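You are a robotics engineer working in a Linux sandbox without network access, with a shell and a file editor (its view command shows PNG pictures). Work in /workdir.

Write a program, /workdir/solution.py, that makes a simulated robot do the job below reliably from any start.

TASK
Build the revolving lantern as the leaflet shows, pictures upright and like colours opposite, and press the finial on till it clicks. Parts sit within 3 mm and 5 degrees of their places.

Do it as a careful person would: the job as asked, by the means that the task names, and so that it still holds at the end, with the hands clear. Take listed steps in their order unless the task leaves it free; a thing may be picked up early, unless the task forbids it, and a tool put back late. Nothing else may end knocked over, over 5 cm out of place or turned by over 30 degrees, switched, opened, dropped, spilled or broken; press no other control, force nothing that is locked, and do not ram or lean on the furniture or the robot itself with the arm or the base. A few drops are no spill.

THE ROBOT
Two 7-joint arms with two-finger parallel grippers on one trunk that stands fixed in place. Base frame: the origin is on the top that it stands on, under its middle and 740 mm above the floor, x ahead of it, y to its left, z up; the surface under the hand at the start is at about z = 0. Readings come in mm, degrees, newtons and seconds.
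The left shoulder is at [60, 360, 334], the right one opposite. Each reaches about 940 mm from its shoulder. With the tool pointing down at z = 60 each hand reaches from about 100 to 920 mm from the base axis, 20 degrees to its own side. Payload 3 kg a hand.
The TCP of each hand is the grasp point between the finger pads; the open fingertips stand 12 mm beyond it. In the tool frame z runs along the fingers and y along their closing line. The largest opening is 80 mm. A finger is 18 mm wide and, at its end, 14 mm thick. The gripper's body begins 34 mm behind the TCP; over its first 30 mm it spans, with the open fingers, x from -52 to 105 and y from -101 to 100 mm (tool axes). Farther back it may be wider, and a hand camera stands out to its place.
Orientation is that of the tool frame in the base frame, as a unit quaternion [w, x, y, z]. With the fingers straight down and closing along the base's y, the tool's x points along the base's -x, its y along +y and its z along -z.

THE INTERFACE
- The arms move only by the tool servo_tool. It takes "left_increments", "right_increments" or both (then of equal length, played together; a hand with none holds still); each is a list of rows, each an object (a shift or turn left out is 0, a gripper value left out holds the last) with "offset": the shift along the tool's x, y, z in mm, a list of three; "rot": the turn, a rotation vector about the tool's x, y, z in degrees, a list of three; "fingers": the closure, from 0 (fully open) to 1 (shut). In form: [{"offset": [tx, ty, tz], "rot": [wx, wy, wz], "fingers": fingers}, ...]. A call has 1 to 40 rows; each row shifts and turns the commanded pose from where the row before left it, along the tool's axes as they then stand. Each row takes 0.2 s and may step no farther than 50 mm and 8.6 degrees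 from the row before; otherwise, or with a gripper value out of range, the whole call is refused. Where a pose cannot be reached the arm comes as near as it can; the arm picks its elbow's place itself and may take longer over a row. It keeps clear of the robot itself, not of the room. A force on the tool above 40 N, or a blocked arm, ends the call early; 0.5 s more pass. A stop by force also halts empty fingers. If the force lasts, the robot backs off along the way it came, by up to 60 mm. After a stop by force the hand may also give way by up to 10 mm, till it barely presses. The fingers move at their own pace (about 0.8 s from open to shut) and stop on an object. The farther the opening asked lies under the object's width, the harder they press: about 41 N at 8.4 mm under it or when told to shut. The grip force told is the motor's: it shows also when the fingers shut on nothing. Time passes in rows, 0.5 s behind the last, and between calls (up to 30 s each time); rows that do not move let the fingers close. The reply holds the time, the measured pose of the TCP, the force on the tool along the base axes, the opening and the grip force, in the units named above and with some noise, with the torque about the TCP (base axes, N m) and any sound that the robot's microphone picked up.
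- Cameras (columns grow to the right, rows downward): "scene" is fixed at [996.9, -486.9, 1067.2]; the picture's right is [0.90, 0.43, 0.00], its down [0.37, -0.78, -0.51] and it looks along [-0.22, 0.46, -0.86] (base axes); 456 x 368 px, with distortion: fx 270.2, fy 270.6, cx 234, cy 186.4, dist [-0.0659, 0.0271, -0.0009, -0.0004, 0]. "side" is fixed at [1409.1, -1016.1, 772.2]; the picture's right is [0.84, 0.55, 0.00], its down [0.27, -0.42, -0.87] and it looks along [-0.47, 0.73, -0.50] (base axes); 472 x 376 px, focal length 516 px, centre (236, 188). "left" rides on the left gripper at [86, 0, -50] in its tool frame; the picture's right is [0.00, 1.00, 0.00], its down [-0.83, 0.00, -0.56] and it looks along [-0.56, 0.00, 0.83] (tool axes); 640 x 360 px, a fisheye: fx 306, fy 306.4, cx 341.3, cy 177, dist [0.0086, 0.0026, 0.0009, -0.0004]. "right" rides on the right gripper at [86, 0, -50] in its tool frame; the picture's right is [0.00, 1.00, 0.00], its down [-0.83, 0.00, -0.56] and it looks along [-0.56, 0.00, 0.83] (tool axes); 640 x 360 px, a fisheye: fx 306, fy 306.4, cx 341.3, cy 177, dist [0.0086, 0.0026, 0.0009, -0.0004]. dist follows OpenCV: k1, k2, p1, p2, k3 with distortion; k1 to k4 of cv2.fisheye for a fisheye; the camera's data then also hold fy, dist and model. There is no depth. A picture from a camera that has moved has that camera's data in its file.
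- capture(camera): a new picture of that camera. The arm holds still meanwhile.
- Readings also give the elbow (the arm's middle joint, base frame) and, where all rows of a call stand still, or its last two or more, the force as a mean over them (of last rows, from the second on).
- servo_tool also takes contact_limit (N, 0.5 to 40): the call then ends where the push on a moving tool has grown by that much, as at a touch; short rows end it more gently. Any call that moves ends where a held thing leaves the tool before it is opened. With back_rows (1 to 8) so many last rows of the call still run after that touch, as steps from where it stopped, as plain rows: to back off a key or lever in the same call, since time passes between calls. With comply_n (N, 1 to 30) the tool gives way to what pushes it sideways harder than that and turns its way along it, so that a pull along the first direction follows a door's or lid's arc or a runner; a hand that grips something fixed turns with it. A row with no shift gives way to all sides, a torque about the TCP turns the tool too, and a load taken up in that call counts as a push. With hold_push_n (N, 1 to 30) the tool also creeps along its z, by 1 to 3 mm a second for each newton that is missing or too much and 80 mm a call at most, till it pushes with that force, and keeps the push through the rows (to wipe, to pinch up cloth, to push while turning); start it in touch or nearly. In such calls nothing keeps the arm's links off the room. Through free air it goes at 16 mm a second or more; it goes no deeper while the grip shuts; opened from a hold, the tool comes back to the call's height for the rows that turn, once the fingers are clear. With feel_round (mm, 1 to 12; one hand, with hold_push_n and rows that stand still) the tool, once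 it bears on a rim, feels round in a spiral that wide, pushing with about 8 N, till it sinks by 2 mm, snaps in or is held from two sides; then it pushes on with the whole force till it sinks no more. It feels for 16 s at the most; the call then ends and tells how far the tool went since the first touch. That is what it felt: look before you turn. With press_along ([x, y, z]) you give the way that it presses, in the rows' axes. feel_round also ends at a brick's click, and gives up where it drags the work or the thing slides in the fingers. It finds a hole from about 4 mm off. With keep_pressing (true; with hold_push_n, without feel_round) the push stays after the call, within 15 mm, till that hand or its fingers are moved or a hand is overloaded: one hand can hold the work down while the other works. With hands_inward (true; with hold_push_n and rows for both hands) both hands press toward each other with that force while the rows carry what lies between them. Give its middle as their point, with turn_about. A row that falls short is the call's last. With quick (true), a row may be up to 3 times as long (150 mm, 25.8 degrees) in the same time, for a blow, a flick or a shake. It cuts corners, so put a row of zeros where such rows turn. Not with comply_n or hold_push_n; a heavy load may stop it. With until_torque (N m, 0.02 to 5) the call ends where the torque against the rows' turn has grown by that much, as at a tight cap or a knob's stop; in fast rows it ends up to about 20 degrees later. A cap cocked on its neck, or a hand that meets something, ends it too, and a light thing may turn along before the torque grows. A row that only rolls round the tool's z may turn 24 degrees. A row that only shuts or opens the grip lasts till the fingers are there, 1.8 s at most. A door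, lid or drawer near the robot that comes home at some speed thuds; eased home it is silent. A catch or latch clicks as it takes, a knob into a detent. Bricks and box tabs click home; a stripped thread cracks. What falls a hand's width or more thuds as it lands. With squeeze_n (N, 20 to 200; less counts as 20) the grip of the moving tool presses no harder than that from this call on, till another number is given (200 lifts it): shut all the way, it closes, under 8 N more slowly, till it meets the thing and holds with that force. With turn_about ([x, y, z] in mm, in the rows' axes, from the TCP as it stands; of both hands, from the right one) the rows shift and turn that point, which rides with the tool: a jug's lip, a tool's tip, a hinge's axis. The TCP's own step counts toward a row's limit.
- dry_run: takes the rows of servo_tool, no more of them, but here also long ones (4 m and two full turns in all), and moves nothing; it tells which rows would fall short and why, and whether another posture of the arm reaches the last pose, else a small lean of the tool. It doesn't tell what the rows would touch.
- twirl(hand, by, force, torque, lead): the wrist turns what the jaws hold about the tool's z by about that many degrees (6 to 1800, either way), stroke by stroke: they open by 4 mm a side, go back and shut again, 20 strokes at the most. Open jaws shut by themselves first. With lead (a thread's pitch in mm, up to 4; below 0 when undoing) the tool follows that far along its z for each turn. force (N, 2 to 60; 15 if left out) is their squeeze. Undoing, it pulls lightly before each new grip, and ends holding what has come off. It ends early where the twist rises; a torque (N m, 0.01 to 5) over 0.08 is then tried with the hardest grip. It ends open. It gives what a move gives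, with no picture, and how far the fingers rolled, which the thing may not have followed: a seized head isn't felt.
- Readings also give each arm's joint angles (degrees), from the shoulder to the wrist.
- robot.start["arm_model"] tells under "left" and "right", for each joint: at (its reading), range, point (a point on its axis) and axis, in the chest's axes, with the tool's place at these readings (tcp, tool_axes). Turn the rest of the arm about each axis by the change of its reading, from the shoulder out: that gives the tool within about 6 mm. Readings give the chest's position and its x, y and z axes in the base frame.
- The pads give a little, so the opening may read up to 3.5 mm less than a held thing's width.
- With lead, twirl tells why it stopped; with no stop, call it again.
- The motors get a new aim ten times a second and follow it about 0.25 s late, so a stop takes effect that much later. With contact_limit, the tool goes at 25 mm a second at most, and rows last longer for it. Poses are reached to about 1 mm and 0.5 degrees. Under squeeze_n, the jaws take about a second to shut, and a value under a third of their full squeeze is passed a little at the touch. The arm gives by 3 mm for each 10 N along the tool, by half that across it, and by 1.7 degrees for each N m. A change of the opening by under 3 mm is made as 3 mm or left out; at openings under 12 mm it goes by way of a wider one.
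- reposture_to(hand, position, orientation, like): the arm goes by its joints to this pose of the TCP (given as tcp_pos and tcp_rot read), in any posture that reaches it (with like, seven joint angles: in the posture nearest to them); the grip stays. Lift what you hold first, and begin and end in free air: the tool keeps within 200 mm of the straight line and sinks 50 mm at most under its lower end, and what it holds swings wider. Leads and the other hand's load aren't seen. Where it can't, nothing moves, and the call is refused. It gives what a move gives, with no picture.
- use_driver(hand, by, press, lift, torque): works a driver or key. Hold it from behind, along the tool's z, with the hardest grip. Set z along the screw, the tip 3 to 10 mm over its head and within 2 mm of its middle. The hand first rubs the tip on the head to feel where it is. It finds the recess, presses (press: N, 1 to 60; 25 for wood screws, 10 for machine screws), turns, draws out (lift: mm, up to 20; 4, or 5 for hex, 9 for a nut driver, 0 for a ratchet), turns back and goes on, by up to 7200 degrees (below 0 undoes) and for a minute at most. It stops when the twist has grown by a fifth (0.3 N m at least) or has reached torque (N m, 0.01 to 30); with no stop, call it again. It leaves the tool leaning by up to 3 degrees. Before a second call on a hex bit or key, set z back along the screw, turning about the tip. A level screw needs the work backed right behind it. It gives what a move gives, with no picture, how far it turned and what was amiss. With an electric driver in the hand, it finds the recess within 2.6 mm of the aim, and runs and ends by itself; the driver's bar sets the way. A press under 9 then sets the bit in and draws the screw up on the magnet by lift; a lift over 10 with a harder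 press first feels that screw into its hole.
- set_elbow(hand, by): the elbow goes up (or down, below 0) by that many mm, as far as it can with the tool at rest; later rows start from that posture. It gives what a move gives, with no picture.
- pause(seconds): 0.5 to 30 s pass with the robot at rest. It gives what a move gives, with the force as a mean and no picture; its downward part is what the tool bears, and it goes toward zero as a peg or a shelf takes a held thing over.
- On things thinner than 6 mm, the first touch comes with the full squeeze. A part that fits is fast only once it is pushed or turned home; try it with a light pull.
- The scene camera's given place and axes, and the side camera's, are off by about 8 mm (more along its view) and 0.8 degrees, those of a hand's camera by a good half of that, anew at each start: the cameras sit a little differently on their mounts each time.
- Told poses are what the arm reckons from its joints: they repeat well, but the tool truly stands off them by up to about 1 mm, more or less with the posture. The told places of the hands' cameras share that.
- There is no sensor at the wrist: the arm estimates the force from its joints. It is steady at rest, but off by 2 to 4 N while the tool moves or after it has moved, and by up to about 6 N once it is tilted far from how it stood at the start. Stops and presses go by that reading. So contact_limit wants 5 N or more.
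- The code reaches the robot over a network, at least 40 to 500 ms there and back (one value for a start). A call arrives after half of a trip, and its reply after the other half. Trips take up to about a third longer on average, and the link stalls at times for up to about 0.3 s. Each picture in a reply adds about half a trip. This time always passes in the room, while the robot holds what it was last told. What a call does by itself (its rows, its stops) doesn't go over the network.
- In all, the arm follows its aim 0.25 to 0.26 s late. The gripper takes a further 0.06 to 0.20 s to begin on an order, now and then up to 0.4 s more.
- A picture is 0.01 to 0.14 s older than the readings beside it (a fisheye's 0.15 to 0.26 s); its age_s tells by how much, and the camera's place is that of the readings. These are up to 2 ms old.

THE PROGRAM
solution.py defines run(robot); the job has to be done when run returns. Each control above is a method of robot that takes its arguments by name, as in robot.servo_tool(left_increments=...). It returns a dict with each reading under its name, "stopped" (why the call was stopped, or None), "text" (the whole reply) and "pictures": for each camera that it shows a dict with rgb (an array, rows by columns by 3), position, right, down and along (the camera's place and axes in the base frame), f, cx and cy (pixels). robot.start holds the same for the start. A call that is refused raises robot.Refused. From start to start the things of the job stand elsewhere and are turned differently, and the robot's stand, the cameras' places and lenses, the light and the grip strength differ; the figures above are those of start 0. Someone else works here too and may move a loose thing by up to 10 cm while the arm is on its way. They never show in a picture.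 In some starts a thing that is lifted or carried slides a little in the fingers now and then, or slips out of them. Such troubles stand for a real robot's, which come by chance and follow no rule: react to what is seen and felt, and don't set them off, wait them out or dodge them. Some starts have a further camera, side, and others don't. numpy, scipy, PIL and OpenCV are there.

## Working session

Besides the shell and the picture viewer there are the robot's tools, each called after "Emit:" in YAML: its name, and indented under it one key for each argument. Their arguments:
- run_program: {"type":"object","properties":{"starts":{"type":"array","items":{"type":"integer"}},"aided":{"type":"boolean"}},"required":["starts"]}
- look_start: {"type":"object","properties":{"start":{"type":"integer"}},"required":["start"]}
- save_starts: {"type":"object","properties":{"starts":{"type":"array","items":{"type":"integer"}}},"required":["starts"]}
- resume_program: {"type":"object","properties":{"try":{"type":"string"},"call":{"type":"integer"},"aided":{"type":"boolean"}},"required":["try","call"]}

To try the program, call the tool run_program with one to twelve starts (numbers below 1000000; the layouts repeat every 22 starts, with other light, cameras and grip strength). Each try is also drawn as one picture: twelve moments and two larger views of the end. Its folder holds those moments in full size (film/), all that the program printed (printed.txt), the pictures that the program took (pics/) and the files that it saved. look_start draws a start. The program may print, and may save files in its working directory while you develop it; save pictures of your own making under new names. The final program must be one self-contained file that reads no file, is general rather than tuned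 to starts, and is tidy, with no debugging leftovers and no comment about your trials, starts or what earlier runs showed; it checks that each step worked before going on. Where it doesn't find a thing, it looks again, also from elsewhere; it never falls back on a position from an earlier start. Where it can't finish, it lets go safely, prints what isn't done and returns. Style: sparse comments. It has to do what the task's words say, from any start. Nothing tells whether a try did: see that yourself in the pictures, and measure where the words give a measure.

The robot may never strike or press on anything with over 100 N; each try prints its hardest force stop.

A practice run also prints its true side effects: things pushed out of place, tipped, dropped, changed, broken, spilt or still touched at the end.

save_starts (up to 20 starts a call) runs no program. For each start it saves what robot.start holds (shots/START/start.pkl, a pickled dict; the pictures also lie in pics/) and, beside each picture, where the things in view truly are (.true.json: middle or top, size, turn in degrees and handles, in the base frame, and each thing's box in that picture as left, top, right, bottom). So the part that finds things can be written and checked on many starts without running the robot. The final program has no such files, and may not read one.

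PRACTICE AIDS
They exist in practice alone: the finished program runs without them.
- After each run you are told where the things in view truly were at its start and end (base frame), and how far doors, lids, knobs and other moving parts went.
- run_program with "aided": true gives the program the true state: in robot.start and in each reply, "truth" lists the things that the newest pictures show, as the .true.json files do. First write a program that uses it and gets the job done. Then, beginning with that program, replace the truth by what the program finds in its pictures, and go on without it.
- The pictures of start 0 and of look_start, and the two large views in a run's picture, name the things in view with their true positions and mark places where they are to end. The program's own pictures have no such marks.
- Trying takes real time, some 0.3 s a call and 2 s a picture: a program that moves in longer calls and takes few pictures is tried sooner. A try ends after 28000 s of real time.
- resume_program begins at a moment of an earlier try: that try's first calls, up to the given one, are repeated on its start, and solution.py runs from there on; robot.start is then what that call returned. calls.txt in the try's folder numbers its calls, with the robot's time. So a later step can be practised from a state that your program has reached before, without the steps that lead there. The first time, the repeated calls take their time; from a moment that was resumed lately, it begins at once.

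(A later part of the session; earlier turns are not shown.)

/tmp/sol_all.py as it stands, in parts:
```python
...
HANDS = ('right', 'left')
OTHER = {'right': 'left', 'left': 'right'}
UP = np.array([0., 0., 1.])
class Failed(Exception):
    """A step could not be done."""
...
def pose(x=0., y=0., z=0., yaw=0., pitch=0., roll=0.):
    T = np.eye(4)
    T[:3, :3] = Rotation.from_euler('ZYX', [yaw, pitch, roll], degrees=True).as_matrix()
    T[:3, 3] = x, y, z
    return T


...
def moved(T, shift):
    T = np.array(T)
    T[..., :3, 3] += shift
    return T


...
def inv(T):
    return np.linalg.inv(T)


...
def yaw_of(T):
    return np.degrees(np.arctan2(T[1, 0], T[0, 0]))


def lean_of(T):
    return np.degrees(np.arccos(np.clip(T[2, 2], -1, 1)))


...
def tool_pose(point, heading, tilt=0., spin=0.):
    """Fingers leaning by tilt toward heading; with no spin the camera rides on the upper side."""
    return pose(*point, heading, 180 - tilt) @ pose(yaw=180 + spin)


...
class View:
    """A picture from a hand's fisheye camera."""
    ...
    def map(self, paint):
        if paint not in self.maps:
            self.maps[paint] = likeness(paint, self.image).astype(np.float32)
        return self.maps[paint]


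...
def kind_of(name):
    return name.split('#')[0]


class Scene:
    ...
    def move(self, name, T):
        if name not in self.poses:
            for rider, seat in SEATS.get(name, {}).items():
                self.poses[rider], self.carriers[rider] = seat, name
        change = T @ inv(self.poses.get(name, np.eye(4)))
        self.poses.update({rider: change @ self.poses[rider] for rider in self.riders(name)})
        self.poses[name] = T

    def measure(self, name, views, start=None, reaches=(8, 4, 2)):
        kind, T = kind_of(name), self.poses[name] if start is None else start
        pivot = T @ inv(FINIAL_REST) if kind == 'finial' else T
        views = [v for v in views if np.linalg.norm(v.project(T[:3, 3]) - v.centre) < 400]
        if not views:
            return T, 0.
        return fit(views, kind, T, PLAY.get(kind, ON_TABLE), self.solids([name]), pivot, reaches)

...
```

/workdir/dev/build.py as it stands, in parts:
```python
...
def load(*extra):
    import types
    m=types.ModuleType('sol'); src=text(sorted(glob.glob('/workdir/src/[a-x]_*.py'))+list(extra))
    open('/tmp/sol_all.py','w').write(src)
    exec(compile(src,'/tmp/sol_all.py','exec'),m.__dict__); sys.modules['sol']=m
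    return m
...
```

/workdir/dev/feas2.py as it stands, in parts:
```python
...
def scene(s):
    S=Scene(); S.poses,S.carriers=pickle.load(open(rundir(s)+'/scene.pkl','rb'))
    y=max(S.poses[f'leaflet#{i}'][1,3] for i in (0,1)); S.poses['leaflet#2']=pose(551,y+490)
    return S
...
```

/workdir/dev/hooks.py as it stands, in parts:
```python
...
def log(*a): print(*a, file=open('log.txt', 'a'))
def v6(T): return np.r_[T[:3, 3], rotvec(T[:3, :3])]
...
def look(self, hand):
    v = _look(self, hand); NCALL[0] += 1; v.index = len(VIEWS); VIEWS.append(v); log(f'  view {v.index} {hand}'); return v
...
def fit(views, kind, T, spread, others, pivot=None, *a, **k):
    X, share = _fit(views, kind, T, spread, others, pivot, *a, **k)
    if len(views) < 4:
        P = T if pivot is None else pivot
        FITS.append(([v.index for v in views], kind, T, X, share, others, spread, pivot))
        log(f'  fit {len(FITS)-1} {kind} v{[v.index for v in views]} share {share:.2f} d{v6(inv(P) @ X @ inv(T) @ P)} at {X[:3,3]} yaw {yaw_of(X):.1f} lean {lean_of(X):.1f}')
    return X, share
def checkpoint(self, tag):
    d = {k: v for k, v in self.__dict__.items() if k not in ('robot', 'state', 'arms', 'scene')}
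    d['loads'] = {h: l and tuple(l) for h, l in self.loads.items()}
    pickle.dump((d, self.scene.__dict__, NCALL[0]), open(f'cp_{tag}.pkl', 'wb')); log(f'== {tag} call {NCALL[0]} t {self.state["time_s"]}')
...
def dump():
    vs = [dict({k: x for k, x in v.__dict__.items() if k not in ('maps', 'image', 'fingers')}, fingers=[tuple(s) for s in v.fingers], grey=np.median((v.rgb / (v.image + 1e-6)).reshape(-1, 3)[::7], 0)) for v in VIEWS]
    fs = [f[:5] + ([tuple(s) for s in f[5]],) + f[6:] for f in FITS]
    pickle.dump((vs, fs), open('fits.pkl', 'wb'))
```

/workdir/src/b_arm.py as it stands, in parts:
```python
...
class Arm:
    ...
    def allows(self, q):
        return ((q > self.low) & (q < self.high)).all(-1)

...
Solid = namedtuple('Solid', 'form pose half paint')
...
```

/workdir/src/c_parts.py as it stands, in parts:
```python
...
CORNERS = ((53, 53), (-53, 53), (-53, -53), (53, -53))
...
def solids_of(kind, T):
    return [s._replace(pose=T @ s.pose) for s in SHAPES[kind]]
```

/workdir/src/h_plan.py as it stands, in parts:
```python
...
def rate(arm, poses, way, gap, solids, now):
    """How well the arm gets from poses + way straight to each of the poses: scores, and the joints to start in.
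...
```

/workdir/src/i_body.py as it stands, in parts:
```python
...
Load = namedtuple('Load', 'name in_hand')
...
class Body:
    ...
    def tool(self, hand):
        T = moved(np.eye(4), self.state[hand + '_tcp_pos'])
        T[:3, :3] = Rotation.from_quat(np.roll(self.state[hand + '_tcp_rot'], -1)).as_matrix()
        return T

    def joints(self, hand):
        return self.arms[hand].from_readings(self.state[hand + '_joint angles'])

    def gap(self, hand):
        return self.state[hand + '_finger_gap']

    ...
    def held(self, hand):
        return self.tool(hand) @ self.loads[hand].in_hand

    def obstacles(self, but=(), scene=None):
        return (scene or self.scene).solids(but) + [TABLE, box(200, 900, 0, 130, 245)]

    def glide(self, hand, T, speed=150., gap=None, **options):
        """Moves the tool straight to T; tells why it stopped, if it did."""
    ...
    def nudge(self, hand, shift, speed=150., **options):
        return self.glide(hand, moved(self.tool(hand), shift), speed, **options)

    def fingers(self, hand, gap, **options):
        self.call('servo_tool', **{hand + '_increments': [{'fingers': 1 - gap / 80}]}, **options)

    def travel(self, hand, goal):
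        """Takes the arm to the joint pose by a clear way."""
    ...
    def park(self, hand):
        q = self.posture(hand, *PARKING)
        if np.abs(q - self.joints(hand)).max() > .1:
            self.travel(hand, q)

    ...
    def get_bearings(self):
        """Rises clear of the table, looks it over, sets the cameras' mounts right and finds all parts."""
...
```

```bash
cd /workdir; cat dev/hooks.py dev/x1.py dev/build.py dev/data.py dev/draw.py dev/tab.py dev/feas2.py; tail -5 runs/011_start12/log.txt; ls runs/011_start12; tail -c 1500 runs/011_start12/text.txt
```

```text
import pickle, time, traceback, base64, zlib
np.set_printoptions(precision=2, suppress=True, linewidth=200)
VIEWS, FITS, NCALL = [], [], [0]
def log(*a): print(*a, file=open('log.txt', 'a'))
def v6(T): return np.r_[T[:3, 3], rotvec(T[:3, :3])]
_call = Body.call
def call(self, control, **kw):
    r = _call(self, control, **kw); NCALL[0] += 1
    h = kw.get('hand') or ('left' if 'left_increments' in kw else 'right' if 'right_increments' in kw else getattr(self, 'lasthand', 'right'))
    self.lasthand = h
    o = {k: v for k, v in kw.items() if k not in ('hand', 'position', 'orientation', 'like', 'left_increments', 'right_increments', 'seconds')}
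    snd = self.state.get('sound') or self.state.get('sounds') or ''
    log(f"  [{NCALL[0]} {self.state['time_s']}] {control[:5]} {h[0]} {o or ''} p{self.tool(h)[:3,3]} F{self.force(h)} M{np.array(self.state[h+'_moment'])} g{self.gap(h)} {r or ''} {snd}")
    print(NCALL[0], self.state['text'], file=open('text.txt', 'a'))
    return r
Body.call = call
_look = Body.look
def look(self, hand):
    v = _look(self, hand); NCALL[0] += 1; v.index = len(VIEWS); VIEWS.append(v); log(f'  view {v.index} {hand}'); return v
Body.look = look
_fit = fit
def fit(views, kind, T, spread, others, pivot=None, *a, **k):
    X, share = _fit(views, kind, T, spread, others, pivot, *a, **k)
    if len(views) < 4:
        P = T if pivot is None else pivot
        FITS.append(([v.index for v in views], kind, T, X, share, others, spread, pivot))
        log(f'  fit {len(FITS)-1} {kind} v{[v.index for v in views]} share {share:.2f} d{v6(inv(P) @ X @ inv(T) @ P)} at {X[:3,3]} yaw {yaw_of(X):.1f} lean {lean_of(X):.1f}')
    return X, share
def checkpoint(self, tag):
    d = {k: v for k, v in self.__dict__.items() if k not in ('robot', 'state', 'arms', 'scene')}
    d['loads'] = {h: l and tuple(l) for h, l in self.loads.items()}
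    pickle.dump((d, self.scene.__dict__, NCALL[0]), open(f'cp_{tag}.pkl', 'wb')); log(f'== {tag} call {NCALL[0]} t {self.state["time_s"]}')
def restore(self, blob):
    d, sc, NCALL[0] = pickle.loads(zlib.decompress(base64.b64decode(blob)))
    self.__dict__.update(d); self.scene.__dict__.update(sc); self.loads = {h: l and Load(*l) for h, l in d['loads'].items()}
def dump():
    vs = [dict({k: x for k, x in v.__dict__.items() if k not in ('maps', 'image', 'fingers')}, fingers=[tuple(s) for s in v.fingers], grey=np.median((v.rgb / (v.image + 1e-6)).reshape(-1, 3)[::7], 0)) for v in VIEWS]
    fs = [f[:5] + ([tuple(s) for s in f[5]],) + f[6:] for f in FITS]
    pickle.dump((vs, fs), open('fits.pkl', 'wb'))


def run(robot):
    b = Body(robot)
    try:
        b.get_bearings(); checkpoint(b, 'survey')
        for n, T in b.scene.poses.items(): log(n, T[:3, 3], round(yaw_of(T), 1), round(lean_of(T), 1))
        log({k: v for k, v in b.state.items() if k != 'text'})
        h = 'left'
        q = b.posture(h, (720, -100, 330), 0, 0, 90); b.travel(h, q); T = b.arms[h].frames(q)[0, 7]
        log('err', v6(inv(T) @ b.tool(h)))
        for i in range(3):
            b.call('pause', seconds=.5); log('err', v6(inv(T) @ b.tool(h)))
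        for d in ([.3,0,0],[.3,0,0],[.3,0,0],[-.5,0,0],[-.5,0,0],[0,.5,0],[0,-.5,0],[0,2,0],[0,-2,0],[0,0,-30],[0,0,30],[0,0,0],[0,0,0]):
            T0 = b.tool(h); b.nudge(h, np.array(d)); T1 = b.tool(h); b.call('pause', seconds=.5)
            log('nudge', d, (T1 - T0)[:3, 3], (b.tool(h) - T0)[:3, 3], rotvec((b.tool(h) @ inv(T0))[:3, :3]))
        T0 = b.tool(h); b.nudge(h, np.array([0, 0, -30]), 20, contact_limit=6); log('guarded', (b.tool(h) - T0)[:3, 3])
        for g in (40, 20, 10, 0, 8, 80):
            b.fingers(h, g); b.look(h)
    except Exception:
        log(traceback.format_exc()); print('EXC')
    dump()
import glob,sys,re
def text(files,final=False):
    out=''.join(open(f).read() for f in files)
    if final: out=''.join(l for l in out.splitlines(True) if not l.rstrip().endswith('#DEV'))
    return out
def load(*extra):
    import types
    m=types.ModuleType('sol'); src=text(sorted(glob.glob('/workdir/src/[a-x]_*.py'))+list(extra))
    open('/tmp/sol_all.py','w').write(src)
    exec(compile(src,'/tmp/sol_all.py','exec'),m.__dict__); sys.modules['sol']=m
    return m
if __name__=='__main__':
    final='final' in sys.argv
    extra=[a for a in sys.argv[1:] if a.endswith('.py')]
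    open('/workdir/solution.py','w').write(text(sorted(glob.glob('/workdir/src/[a-x]_*.py'))+extra,final))
import glob,os,pickle,numpy as np
from sol import *
def rundir(s): return [d for d in sorted(glob.glob(f'/workdir/runs/0[01][069]_start{s}')) if os.path.exists(d+'/log.pkl')][-1]
CAM=np.eye(4); CAM[:3,3]=86,0,-50
def survey(s,run=None):
    run=run or rundir(s); L=pickle.load(open(run+'/log.pkl','rb')); V=[]
    for tag,h,r in L:
        if not h: continue
        p=r['pictures'][h]
        a=np.radians(34.25); C=CAM.copy(); C[:3,:3]=np.array([[0,1,0],[-np.cos(a),0,-np.sin(a)],[-np.sin(a),0,np.cos(a)]]).T
        v=View(p,h,np.eye(4),80); v=View(p,h,v.told@inv(C),80); V.append(v)
    fn=run+'/M2.pkl'
    if os.path.exists(fn): M=pickle.load(open(fn,'rb'))
    else: M=calibrate(V); pickle.dump(M,open(fn,'wb'))
    g=np.array([128.]*3)
    for v in V: v.pose=v.told@M[v.hand]; g=v.balance(g)
    return V
from sol import *
from meas import sheet
def overlay(v,things,scale=3,crop=None,reach=3,pad=25):
    im=cv2.resize(v.rgb[:,:,::-1],None,fx=scale,fy=scale,interpolation=cv2.INTER_CUBIC); allp=[]
    for i,(kind,T) in enumerate(things):
        oth=[s for j,(k,X) in enumerate(things) if j!=i for s in solids_of(k,X)]
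        P,px,n,pa=visible_outline(v,solids_of(kind,T),oth)
        if not len(P): continue
        off,sure=trace(v,px,n,pa,reach)
        if crop is not None and i in crop: allp.append(px)
        for p,o,s in zip(px,off,sure):
            c=(0,255,0) if s>.4 and abs(o)<1 else (0,255,255) if s>.4 else (255,0,255)
            cv2.circle(im,tuple(np.rint(((p+.5)*scale-.5)*4).astype(int)),4,c,-1,cv2.LINE_AA,2)
    if crop is not None:
        if not allp: return None
        p=np.vstack(allp); a=np.maximum(p.min(0)-pad,0)*scale; b=(p.max(0)+pad)*scale
        im=im[int(a[1]):int(b[1]),int(a[0]):int(b[0])]
    return np.ascontiguousarray(im[::-1,::-1])
import json,glob,pickle
def truth(s):
    T={}
    for c in ['scene','side','left','right']:
        try: d=json.load(open(f'/workdir/shots/{s}/pics/000_{c}.true.json'))
        except: continue
        for e in d['things']:
            T[(e['name'],tuple(e['centre']))]=e
    return list(T.values())
if __name__=='__main__':
  names=['lantern base','lantern light','spindle','paper drum','grooved post','yellow lantern panel','pink lantern panel','top frame','lantern roof','finial']
  for n in names:
    print(n)
    for s in range(24):
        print(' ',s,' | '.join(f"{[int(x) for x in e['centre']]} y{e['yaw']:.0f} t{e['tilt']}" for e in truth(s) if e['name']==n), set(tuple(e['size']) for e in truth(s) if e['name']==n) if s<2 else '')
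  print(set(e['name'] for s in range(24) for e in truth(s)))
  for s in range(24):
    d=pickle.load(open(f'/workdir/shots/{s}/start.pkl','rb'))
    print(s,d['left_tcp_pos'],d['right_tcp_pos'],d['chest position'])
import build,time,sys
build.load()
from data import *
ARM={h:Arm(h,[0,0,334]) for h in HANDS}
def scene(s):
    S=Scene(); S.poses,S.carriers=pickle.load(open(rundir(s)+'/scene.pkl','rb'))
    y=max(S.poses[f'leaflet#{i}'][1,3] for i in (0,1)); S.poses['leaflet#2']=pose(551,y+490)
    return S
def low(t): return 12*np.cos(np.radians(t))+9*np.sin(np.radians(t))
def which(S,balls):
    best=(99,)
    for k in list(S.poses)+['table']:
        d=clearances([TABLE] if k=='table' else solids_of(kind_of(k),S.poses[k]),balls)
        if d.min()<best[0]: best=(round(float(d.min())),k[:9],int(d.argmin()))
    return best
def best(S,name,h,TT,info):
    A=ARM[h]; sw=np.arange(-80,81,10.); so=S.solids()+[TABLE]
    T=np.repeat(TT,len(sw),0); q=A.solve(T,np.tile(sw,len(TT))); ok=np.flatnonzero(~np.isnan(q[:,0]))
    if not len(ok): return -99,''
    b=A.balls(q[ok],A.body_balls); c=clearances(so,b,30).min(1); k=c.argmax()
    return c[k],f'{h[0]}{info[ok[k]//len(sw)]} sw{sw[ok[k]%len(sw)]:.0f} e{-np.degrees(q[ok[k],3]):.0f} {which(S,b[k])}'
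if __name__=='__main__':
  for A in ARM.values(): A.high[3]=np.radians(-35)
  for s in range(22):
    S=scene(s)
    for name in ['light','drum','spindle','post#0','post#1','post#2','post#3','panel#0','panel#1','panel#2','panel#3','frame','roof','finial']:
        P=S.poses[name]; k=kind_of(name); P0=pose(*P[:3,3],yaw_of(P))
        if k=='finial': P0=pose(*apply(P,[0,0,9.5])[:2])
        hs={'light':range(0,360,10),'drum':range(0,360,10),'spindle':range(0,360,10),'finial':range(0,360,10),'panel':(0,180)}.get(k,range(0,360,90))
        pt=lambda t:{'light':(-3,0,low(t)+8),'drum':(-3,0,low(t)+60),'finial':(-3,0,low(t)+3),'spindle':(0,0,78),'post':(0,0,116),'panel':(0,0,107),'frame':(0,52.5,low(t)),'roof':(0,0,40+low(t))}[k]
        C=[(a,t,sp) for a in hs for t in (range(-45,46,5) if k=='frame' else range(0,51,5)) for sp in (0,180)]
        TT=np.array([P0@pose(yaw=a)@tool_pose(pt(t),0,t,sp) for a,t,sp in C])
        r=[best(S,name,h,TT,C) for h in HANDS]
        if max(r)[0]<8: print(s,name,P[:2,3].round(),'|',r[0][1],'|',r[1][1],flush=True)
        del S.poses[name]
  [86 145.6] pause l  p[720.1 100.  299.7] F[-1.7 -0.7  1.2] M[ 0.04 -0.26  0.1 ] g8.1  
  view 16 left
  [88 147.4] servo l  p[720.1 100.  299.6] F[-1.8 -0.7  1.3] M[ 0.05 -0.26  0.1 ] g79.8  
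  [89 148.6] pause l  p[720.1 100.  299.6] F[-1.6 -0.7  1.3] M[ 0.05 -0.25  0.09] g79.8  
  view 17 left
calls.txt
cp_survey.pkl
film
film.png
fits.pkl
log.txt
pics
printed.txt
solution.py
text.txt
 -0.7, 1.3]
left_mean force: [-1.69, -0.69, 1.24]
left_moment: [0.05, -0.26, 0.1]
left_finger_gap: 79.8
left_gripper_force: 0.0
left_joint angles: [21.4, 30.8, 0.1, 79.6, -0.1, 69.7, -68.4]
left_elbow: [277.0, 275.0, 563.1]
right_tcp_pos: [520.3, -470.0, 439.6]
right_tcp_rot: [-0.002, 0.708, -0.707, 0.001]
right_ft_force: [0.1, 1.1, -1.0]
right_mean force: [0.14, 1.07, -1.05]
right_moment: [-0.06, 0.15, -0.13]
right_finger_gap: 80.1
right_gripper_force: 0.1
right_joint angles: [-13.7, -16.0, 0.2, 120.1, 0.2, 75.7, -103.7]
right_elbow: [53.0, -358.1, 661.0]
left joints allow a turn about the tool's z of: [150.0, -200.0]
chest position: [0.0, 0.1, 334.0]
chest axes: [[1.0, 0.0, 0.0], [0.0, 1.0, 0.0], [0.0, 0.0, 1.0]]
89 time_s: 148.6
left_tcp_pos: [720.1, 100.0, 299.6]
left_tcp_rot: [0.0, 0.707, 0.707, 0.0]
left_ft_force: [-1.6, -0.7, 1.3]
left_mean force: [-1.68, -0.69, 1.25]
left_moment: [0.05, -0.25, 0.09]
left_finger_gap: 79.8
left_gripper_force: 0.0
left_joint angles: [21.4, 30.8, 0.1, 79.6, -0.1, 69.7, -68.4]
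left_elbow: [277.0, 275.0, 563.1]
right_tcp_pos: [520.3, -470.0, 439.6]
right_tcp_rot: [-0.002, 0.708, -0.707, 0.001]
right_ft_force: [0.1, 1.1, -1.1]
right_mean force: [0.15, 1.07, -1.04]
right_moment: [-0.06, 0.15, -0.12]
right_finger_gap: 80.1
right_gripper_force: 0.0
right_joint angles: [-13.7, -16.0, 0.2, 120.1, 0.2, 75.7, -103.7]
right_elbow: [53.0, -358.1, 661.0]
chest position: [0.0, 0.1, 334.0]
chest axes: [[1.0, 0.0, 0.0], [0.0, 1.0, 0.0], [0.0, 0.0, 1.0]]
```

```bash
cd /workdir; ls view shots/2/pics runs/011_start12/pics | head -80; cat runs/011_start12/calls.txt | sed -n 38,46p; python - <<'E'
import json
d=json.load(open('shots/2/pics/000_scene.true.json'))
print({k:v for k,v in d.items() if k!='things'})
for e in d['things']: print(e)
E
```

```text
runs/011_start12/pics:
000_left.json
000_left.png
000_right.json
000_right.png
000_scene.json
000_scene.png
000_side.json
000_side.png
009_right.json
009_right.png
013_right.json
013_right.png
016_right.json
016_right.png
020_right.json
020_right.png
024_right.json
024_right.png
028_right.json
028_right.png
033_left.json
033_left.png
037_left.json
037_left.png
040_left.json
040_left.png
044_left.json
044_left.png
048_left.json
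048_left.png
051_left.json
051_left.png
091_left.json
091_left.png
094_left.json
094_left.png
098_left.json
098_left.png
101_left.json
101_left.png
104_left.json
104_left.png
108_left.json
108_left.png

shots/2/pics:
000_left.json
000_left.png
000_left.true.json
000_right.json
000_right.png
000_right.true.json
000_scene.json
000_scene.png
000_scene.true.json
000_side.json
000_side.png
000_side.true.json

view:
a.png
b.png
m_scene0.png
m_scene1.png
m_side0.png
m_side1.png
side0.png
v.png
v1.png
v2.png
v3.png
38 67.3 s capture
39 69.0 s reposture_to
40 70.2 s pause
41 70.4 s capture
42 98.7 s reposture_to
43 99.9 s pause
44 101.1 s pause
45 102.3 s pause
46 103.2 s servo_tool
{'time_s': 0.0}
{'name': 'lantern base', 'centre': [687.0, -79.0, 11.0], 'size': [140.0, 140.0, 22.0], 'yaw': 96.0, 'tilt': 0, 'foot_top_z': [0.0, 22.0], 'box': [143, 180, 188, 208]}
{'name': 'lantern light', 'centre': [847.0, -47.0, 9.0], 'size': [40.0, 40.0, 18.0], 'yaw': -130.0, 'tilt': 0, 'foot_top_z': [0.0, 18.0], 'box': [134, 208, 144, 216]}
{'name': 'spindle', 'centre': [728.0, 48.0, 47.0], 'size': [14.0, 14.0, 81.0], 'yaw': 98.0, 'tilt': 0, 'foot_top_z': [6.0, 87.0], 'box': [175, 192, 180, 208]}
{'name': 'paper drum', 'centre': [868.0, 45.0, 36.0], 'size': [68.0, 68.0, 72.0], 'yaw': -163.0, 'tilt': 0, 'foot_top_z': [0.0, 72.0], 'box': [137, 209, 158, 232]}
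{'name': 'grooved post', 'centre': [723.0, 87.0, 73.0], 'size': [16.0, 16.0, 132.0], 'yaw': 98.0, 'tilt': 0, 'foot_top_z': [7.0, 139.0], 'box': [180, 183, 188, 211]}
{'name': 'grooved post', 'centre': [717.0, 127.0, 73.0], 'size': [16.0, 16.0, 132.0], 'yaw': 98.0, 'tilt': 0, 'foot_top_z': [7.0, 139.0], 'box': [188, 186, 196, 215]}
{'name': 'grooved post', 'centre': [712.0, 167.0, 73.0], 'size': [16.0, 16.0, 132.0], 'yaw': 98.0, 'tilt': 0, 'foot_top_z': [7.0, 139.0], 'box': [196, 190, 204, 218]}
{'name': 'grooved post', 'centre': [707.0, 206.0, 73.0], 'size': [16.0, 16.0, 132.0], 'yaw': 98.0, 'tilt': 0, 'foot_top_z': [7.0, 139.0], 'box': [205, 193, 212, 217]}
{'name': 'yellow lantern panel', 'centre': [859.0, 366.0, 63.0], 'size': [96.0, 4.0, 109.0], 'yaw': 120.0, 'tilt': 2, 'foot_top_z': [8.0, 117.0], 'box': [193, 236, 224, 268]}
{'name': 'pink lantern panel', 'centre': [830.0, 349.0, 63.0], 'size': [96.0, 4.0, 109.0], 'yaw': 120.0, 'tilt': 2, 'foot_top_z': [8.0, 117.0], 'box': [196, 230, 227, 260]}
{'name': 'yellow lantern panel', 'centre': [797.0, 330.0, 63.0], 'size': [96.0, 4.0, 109.0], 'yaw': 120.0, 'tilt': 2, 'foot_top_z': [8.0, 117.0], 'box': [200, 223, 230, 252]}
{'name': 'pink lantern panel', 'centre': [765.0, 311.0, 63.0], 'size': [96.0, 4.0, 109.0], 'yaw': 120.0, 'tilt': 2, 'foot_top_z': [8.0, 117.0], 'box': [203, 216, 232, 245]}
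{'name': 'top frame', 'centre': [815.0, -462.0, 14.0], 'size': [140.0, 140.0, 12.0], 'yaw': 92.0, 'tilt': 6, 'foot_top_z': [0.0, 28.0], 'box': [76, 162, 117, 186]}
{'name': 'lantern roof', 'centre': [794.0, -278.0, 31.0], 'size': [126.0, 126.0, 62.0], 'yaw': 14.0, 'tilt': 0, 'foot_top_z': [0.0, 62.0], 'box': [100, 176, 141, 197]}
{'name': 'finial', 'centre': [812.0, -167.0, 9.0], 'size': [21.0, 21.0, 30.0], 'yaw': 159.0, 'tilt': 109, 'foot_top_z': [-6.0, 24.0], 'box': [126, 195, 134, 200]}
{'name': 'beater', 'centre': [405.0, -294.0, 63.0], 'size': [16.0, 16.0, 118.0], 'yaw': -90.0, 'tilt': 2, 'foot_top_z': [4.0, 122.0], 'box': [182, 136, 185, 156]}
```

View /workdir/runs/011_start12/film.png

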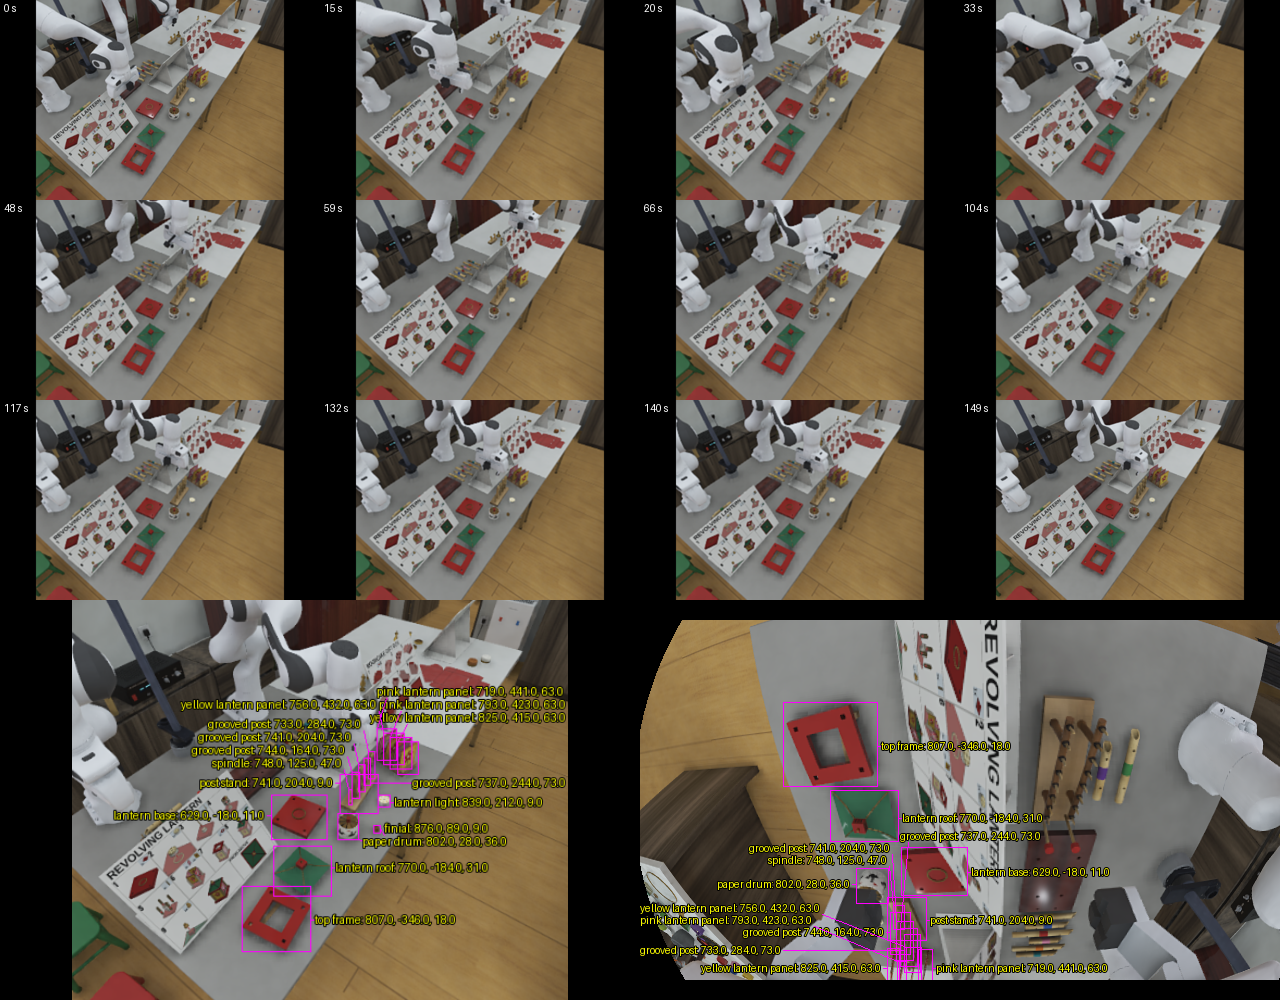

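```bash
cd /workdir; cat dev/meas.py | head -40; cat > dev/load.py <<'E'
import pickle,numpy as np,cv2
from sol import *
def load(run):
    vs,fs=pickle.load(open(f'/workdir/runs/{run}/fits.pkl','rb')); V=[]
    for d in vs:
        v=View.__new__(View); v.__dict__.update(d); v.fingers=[Solid(*s) for s in d['fingers']]; v.maps={}
        v.image=cv2.GaussianBlur((v.rgb/d['grey']).astype(np.float32),(0,0),.6); V.append(v)
    F=[f[:5]+([Solid(*s) for s in f[5]],)+f[6:] for f in fs]
    return {v.index:v for v in V},F
E
cd dev; python - <<'E'
import build; build.load()
from load import *
from meas import sheet
V,F=load('011_start12')
ims=[cv2.resize(V[i].rgb[::-1,::-1,::-1][:150,200:400],None,fx=3,fy=3,interpolation=cv2.INTER_CUBIC) for i in range(12,18)]
cv2.imwrite('/workdir/view/v.png',np.vstack([np.hstack(ims[:2]),np.hstack(ims[2:4])]))
E
```

```text
from vis import *
import os
def cal(run):
    V=load(run); fn=f'/workdir/runs/{run}/M.pkl'
    if os.path.exists(fn): M=pickle.load(open(fn,'rb'))
    else: M=calibrate(V); pickle.dump(M,open(fn,'wb'))
    for v in V: v.mount(M[v.hand])
    return V
def ortho(v,o,ex,ey,xr,yr,res,step=10,gam=1):
    xs=np.arange(xr[0],xr[1],1/res); ys=np.arange(yr[1],yr[0],-1/res)
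    P=np.array(o,float)+xs[None,:,None]*np.array(ex,float)+ys[:,None,None]*np.array(ey,float)
    uv=v.project(P).astype(np.float32)
    im=cv2.remap(v.rgb[:,:,::-1],uv[...,0],uv[...,1],cv2.INTER_CUBIC)
    im=(255*(im/255.)**gam).astype(np.uint8); ov=im.copy()
    for x in range(int(np.ceil(xr[0]/step))*step,int(xr[1]),step):
        c=int(round((x-xr[0])*res)); cv2.line(ov,(c,0),(c,len(ys)),(255,255,0),1); cv2.putText(im,str(x),(c+1,10),0,.35,(255,0,0),1)
    for y in range(int(np.ceil(yr[0]/step))*step,int(yr[1]),step):
        c=int(round((yr[1]-y)*res)); cv2.line(ov,(0,c),(len(xs),c),(255,255,0),1); cv2.putText(im,str(y),(0,c-1),0,.35,(255,0,0),1)
    return cv2.addWeighted(im,.7,ov,.3,0)
def ax(yaw): a=np.radians(yaw); return np.array([np.cos(a),np.sin(a),0]),np.array([-np.sin(a),np.cos(a),0])
Z=np.array([0,0,1.])
def side(v,o,xr,yr,res,step=10,gam=1):
    d=np.array(o,float)-v.p; d[2]=0; d/=np.linalg.norm(d)
    return ortho(v,o,np.cross(d,Z),Z,xr,yr,res,step,gam)
def sheet(ims,fn='/workdir/view/v.png',W=1900):
    rows=[[]];w=0
    for im in ims:
        if w+im.shape[1]>W and rows[-1]: rows.append([]);w=0
        rows[-1].append(im);w+=im.shape[1]
    Wm=max(sum(i.shape[1] for i in r) for r in rows); out=[]
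    for r in rows:
        h=max(i.shape[0] for i in r); a=np.zeros((h,Wm,3),np.uint8);x=0
        for i in r: a[:i.shape[0],x:x+i.shape[1]]=i;x+=i.shape[1]
        out.append(a)
    cv2.imwrite(fn,np.vstack(out))
```

View /workdir/view/v.png

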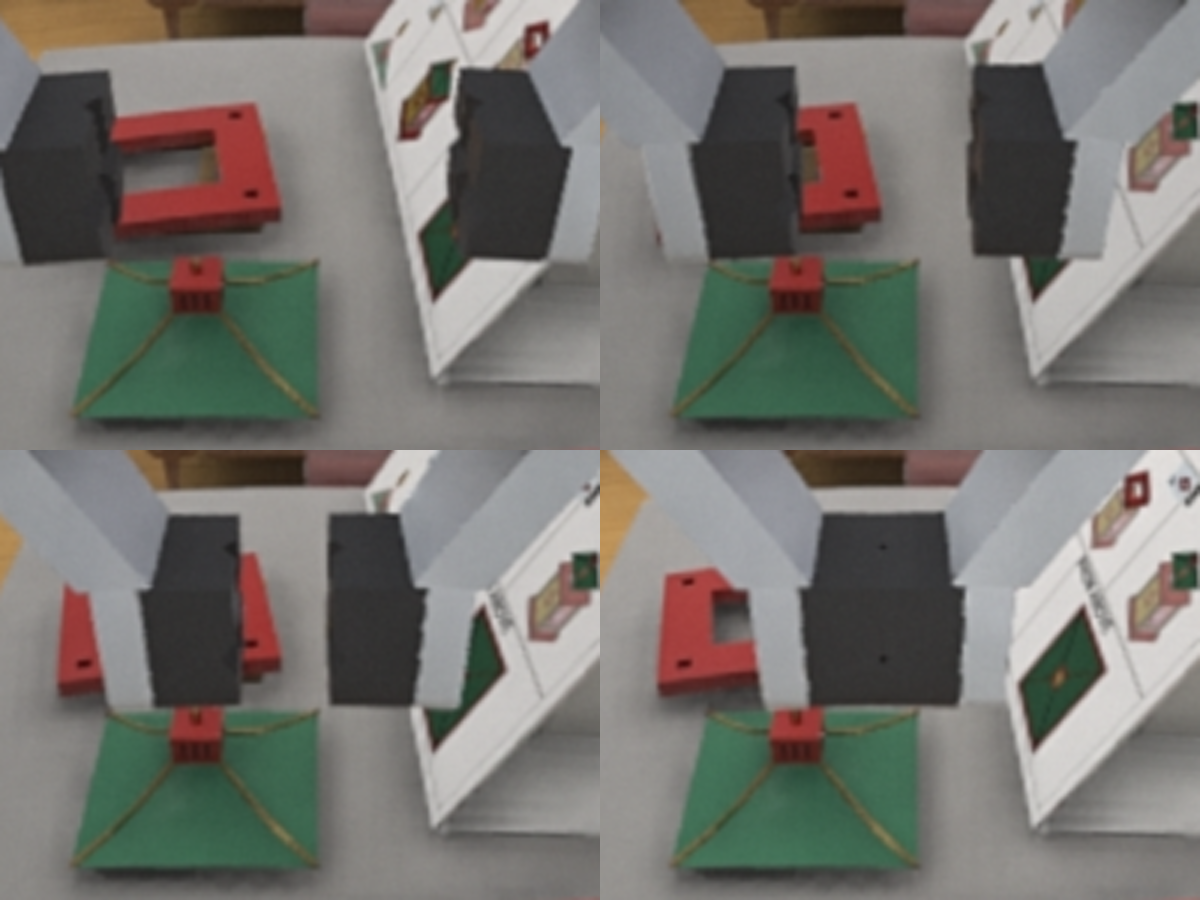

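```bash
cd /workdir; cat > src/j_build.py <<'E'


# ---------------------------------------------------------------- picking and placing

def reach_of(tilt):
    """How far the fingertips reach below the TCP."""
    return 12 * np.cos(np.radians(tilt)) + 9 * abs(np.sin(np.radians(tilt)))


# turns: how often the part matches itself in a full turn (0: round); width: between the pads; opening: on the way
# to it; grip: the TCP's place on it by the tilt; tilts; hover: rise after the grip; entry: length of the way in.
Handling = namedtuple('Handling', 'turns width opening grip tilts hover entry')
HANDLING = {
    'light': Handling(0, 40, 56, lambda t: (0, 0, reach_of(t) + 6.5), range(0, 51, 10), 60, 4),
    'spindle': Handling(0, 6, 26, lambda t: (0, 0, 72), range(0, 51, 10), 60, 12),
    'drum': Handling(0, 14, 34, lambda t: (0, 0, reach_of(t) + 57), range(0, 41, 10), 60, 62),
    'post': Handling(4, 16, 30, lambda t: (0, 0, 110), range(0, 51, 5), 60, 11),
    'panel': Handling(2, 4, 20, lambda t: (0, 0, 100 + t / 6), range(0, 26, 5), 70, 121),
    'frame': Handling(4, 35, 52, lambda t: (0, 52.5, reach_of(t) + 1.5), range(-40, 41, 10), 60, 11),
    'roof': Handling(4, 26, 46, lambda t: (0, 0, reach_of(t) + 37), range(0, 51, 10), 60, 10),
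}
PLACES = {'light': [pose(z=18)], 'spindle': [pose(z=24)], 'drum': [pose(z=45)],
          'post': [pose(x, y, 7) for x, y in CORNERS],
          'panel': [pose(yaw=a) @ pose(0, 53, 18) for a in range(0, 360, 90)],
          'frame': [pose(z=128)], 'roof': [pose(z=130)]}
Plan = namedtuple('Plan', 'score hand name grip pick_start seat place_start')


def turns_of(kind):
    return np.array([pose(yaw=a) for a in np.arange(0, 360, 360 / (HANDLING[kind].turns or 24))])


def grips_of(kind):
    h = HANDLING[kind]
    return np.array([tool_pose(h.grip(t), 0, t, spin) for t in h.tilts for spin in (0, 180)])


def facing(seat, T, turns):
    """The seat turned about its axis as near to T as the part's symmetry allows."""
    yaw = yaw_of(inv(seat) @ T)
    return seat @ pose(yaw=np.round(yaw * turns / 360) * 360 / turns if turns else yaw)


class Hands(Body):
    def options(self, hand, name, T, rise, grips):
        """For each grip on a part at T: the best score, the turn that gives it, and the joints to start in."""
        kind = kind_of(name)
        turns = turns_of(kind)
        solids = self.obstacles([name]) + solids_of(kind, T)
        poses = (T @ turns[None] @ grips[:, None]).reshape(-1, 4, 4)
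        scores, starts = rate(self.arms[hand], poses, rise * UP, HANDLING[kind].opening, solids, self.joints(hand))
        scores, starts = scores.reshape(len(grips), -1), starts.reshape(len(grips), -1, 7)
        best = np.arange(len(grips)), scores.argmax(1)
        return scores[best], turns[best[1]], starts[best]

    def plans(self, names, seats):
        """The best way to take each part to each seat."""
        kind = kind_of(names[0])
        h, grips, found = HANDLING[kind], grips_of(kind), []
        upright = 1 - .15 * (1 + grips[:, 2, 2])
        for hand in HANDS:
            picks = {name: self.options(hand, name, self.scene.poses[name], h.hover, grips) for name in names}
            for seat in seats:
                place = self.options(hand, names[0], self.scene.poses['base'] @ seat, h.entry + 30, grips)
                for name, pick in picks.items():
                    scores = (np.minimum(pick[0], place[0]) + .1 * np.maximum(pick[0], place[0]) * (np.minimum(pick[0], place[0]) > 0)) * upright
                    k = scores.argmax()
                    found.append(Plan(scores[k], hand, name, pick[1][k] @ grips[k], pick[2][k], seat, place[2][k]))
        return found

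    def pick(self, plan):
        hand, name = plan.hand, plan.name
        h = HANDLING[kind_of(name)]
        self.park(OTHER[hand])
        self.fingers(hand, h.opening)
        self.travel(hand, plan.pick_start)
        T, share = self.scene.measure(name, [self.look(hand)])
        if share < .3:
            raise Failed(f'the {kind_of(name)} is not where it was')
        self.scene.move(name, T)
        self.glide(hand, moved(T @ plan.grip, 28 * UP), 60)
        if self.glide(hand, T @ plan.grip, 25, contact_limit=8):
            raise Failed(f'something is in the way of the {kind_of(name)}')
        self.fingers(hand, 0)
        if abs(self.gap(hand) - h.width + 1) > 4:
            raise Failed(f'the fingers missed the {kind_of(name)}')
        in_hand = inv(self.tool(hand)) @ T
        in_hand[1, 3] = inv(plan.grip)[1, 3]
        self.loads[hand] = Load(name, in_hand)
        del self.scene.poses[name]
        self.scene.carriers.pop(name, None)
        self.nudge(hand, 25 * UP, 30)
        self.nudge(hand, (h.hover - 25) * UP, 80)

    def sight(self, hand):
        """Measures the held part and the lantern in one picture."""
        view, (name, in_hand) = self.look(hand), self.loads[hand]
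        T, share = fit([view], kind_of(name), self.held(hand), [3, .7, 1, .3, 3, .3], self.scene.solids(), view.tool)
        self.loads[hand] = Load(name, inv(view.tool) @ T)
        base, share = fit([view], 'base', self.scene.poses['base'], [6, 6, 1, .2, .2, 6],
                          self.scene.solids(['base']) + solids_of(kind_of(name), T))
        self.scene.move('base', base)

    def place(self, plan):
        hand, name = plan.hand, plan.name
        h = HANDLING[kind_of(name)]

        def goal(rise):
            seat = facing(self.scene.poses['base'] @ plan.seat, self.held(hand), h.turns)
            return moved(seat @ inv(self.loads[hand].in_hand), rise * UP)

        self.travel(hand, plan.place_start)
        self.sight(hand)
        self.glide(hand, goal(h.entry + 7), 40)
        self.sight(hand)
        self.glide(hand, goal(h.entry + 3), 15)
        for attempt in range(4):
            self.glide(hand, goal(-4), 12, contact_limit=6)
            short = (self.tool(hand) - goal(0))[2, 3]
            log('   SHORT', name, short, (self.tool(hand) - goal(0))[:2, 3])  #DEV
            self.sight(hand)
            if short < 2.5:
                break
            self.glide(hand, goal(short + 3), 15)
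        self.fingers(hand, h.opening)
        self.scene.poses[name], self.scene.carriers[name] = goal(0) @ self.loads[hand].in_hand, 'base'
        self.loads[hand] = None
        self.nudge(hand, 50 * UP, 60)
        T, share = self.scene.measure(name, [self.look(hand)])
E
cat > dev/x2.py <<'E'


def job(b, kind):
    names = [n for n in b.scene.poses if kind_of(n) == kind and b.scene.carriers.get(n) != 'base']
    done = [b.scene.poses[n] for n in b.scene.poses if kind_of(n) == kind and b.scene.carriers.get(n) == 'base']
    seats = [s for s in PLACES[kind] if all(np.linalg.norm((b.scene.poses['base'] @ s - T)[:3, 3]) > 20 for T in done)]
    t = time.process_time(); plans = b.plans(names, seats)
    if kind == 'panel': plans = [p for p in plans if any(p.seat is s for s in PLACES['panel'][int(p.name[-1]) % 2::2])]
    best = [max([p for p in plans if p.seat is s], key=lambda p: p.score) for s in seats]
    log('PLANS', [(p.name, p.hand, round(p.score, 2)) for p in best], round(time.process_time() - t, 1))
    best = [p for p in best if p.score > 0]
    p = min(best, key=lambda p: p.score)
    log('JOB', p.name, p.hand, p.score, 'grip', v6(p.grip), 'tilt', 180 - lean_of(p.grip), 'seat', p.seat[:3, 3])
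    b.pick(p); checkpoint(b, 'held_' + p.name.replace('#', '')); b.place(p); checkpoint(b, p.name.replace('#', ''))


def run(robot):
    b = Hands(robot)
    try:
        b.get_bearings(); checkpoint(b, 'survey')
        for n, T in b.scene.poses.items(): log(n, T[:3, 3], round(yaw_of(T), 1), round(lean_of(T), 1))
        for kind in ['light', 'spindle', 'drum'] + ['post'] * 4:
            job(b, kind)
        for h in HANDS: b.park(h)
    except Exception:
        log(traceback.format_exc()); print('EXC')
    dump()
E
cd dev; cat > plan1.py <<'E'
import build,sys
build.load('/workdir/dev/hooks.py')
from data import *
import sol
from feas2 import scene
E
sed -i 's/^build.load()$/if "sol" not in sys.modules: build.load()/' feas2.py
cat >> plan1.py <<'E'
class R: pass
def body(s):
    r=R(); r.start=pickle.load(open(f'/workdir/shots/{s}/start.pkl','rb')); b=Hands(r); b.scene=scene(s); return b
if __name__=='__main__':
  for s in map(int,sys.argv[1:]):
    b=body(s); out=[]; t=time.time()
    for kind in ['light','spindle','drum']+['post']*4+['panel']*4+['frame','roof']:
        names = [n for n in b.scene.poses if kind_of(n) == kind and b.scene.carriers.get(n) != 'base']
        done = [b.scene.poses[n] for n in b.scene.poses if kind_of(n) == kind and b.scene.carriers.get(n) == 'base']
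        seats = [s_ for s_ in PLACES[kind] if all(np.linalg.norm((b.scene.poses['base'] @ s_ - T)[:3, 3]) > 20 for T in done)]
        plans=b.plans(names,seats)
        best = [max([p for p in plans if p.seat is s_], key=lambda p: p.score) for s_ in seats]
        p=min([p for p in best if p.score>0] or best,key=lambda p:p.score)
        out.append(f'{p.name[:2]}{p.name[-1]}{p.hand[0]}{180-lean_of(p.grip):.0f}:{p.score:.2f}' if p.score>0 else f'**{p.name}**')
        b.scene.poses[p.name]=b.scene.poses['base']@p.seat; b.scene.carriers[p.name]='base'
    print(s,' '.join(out),f'{time.time()-t:.0f}s',flush=True)
E
python plan1.py 2 5 6 15
```

```text
2 litr30:0.89 sper40:0.99 drml40:0.64 po0r40:0.95 po1r45:0.94 po2l50:0.46 po3l30:0.93 pa0l20:0.86 pa2l5:0.98 pa1l15:1.00 pa3l5:0.98 frer0:1.02 rofr10:1.03 6s
5 litl20:0.67 spel30:1.00 drml10:0.84 po3l10:0.96 po0r40:0.95 po1l45:0.93 po2l10:0.95 pa2l25:0.97 pa1l25:0.97 pa0l20:0.96 pa3l25:0.78 frer0:1.05 rofr0:1.04 5s
6 litl40:0.50 spel20:1.01 drml10:0.95 po0l40:0.93 po1l50:0.87 po2l50:0.09 po3l20:0.95 pa2l0:1.02 pa1l5:1.02 pa0l10:0.74 pa3l5:0.70 frer10:1.05 rofr0:1.04 6s
15 litl20:0.32 sper20:1.02 drml40:0.94 po0r40:0.95 po1r40:0.95 po2l40:0.93 po3l20:0.77 pa0l25:0.84 pa1l0:1.00 pa2l10:0.98 pa3l15:0.35 frer0:1.03 rofr10:1.00 6s
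```

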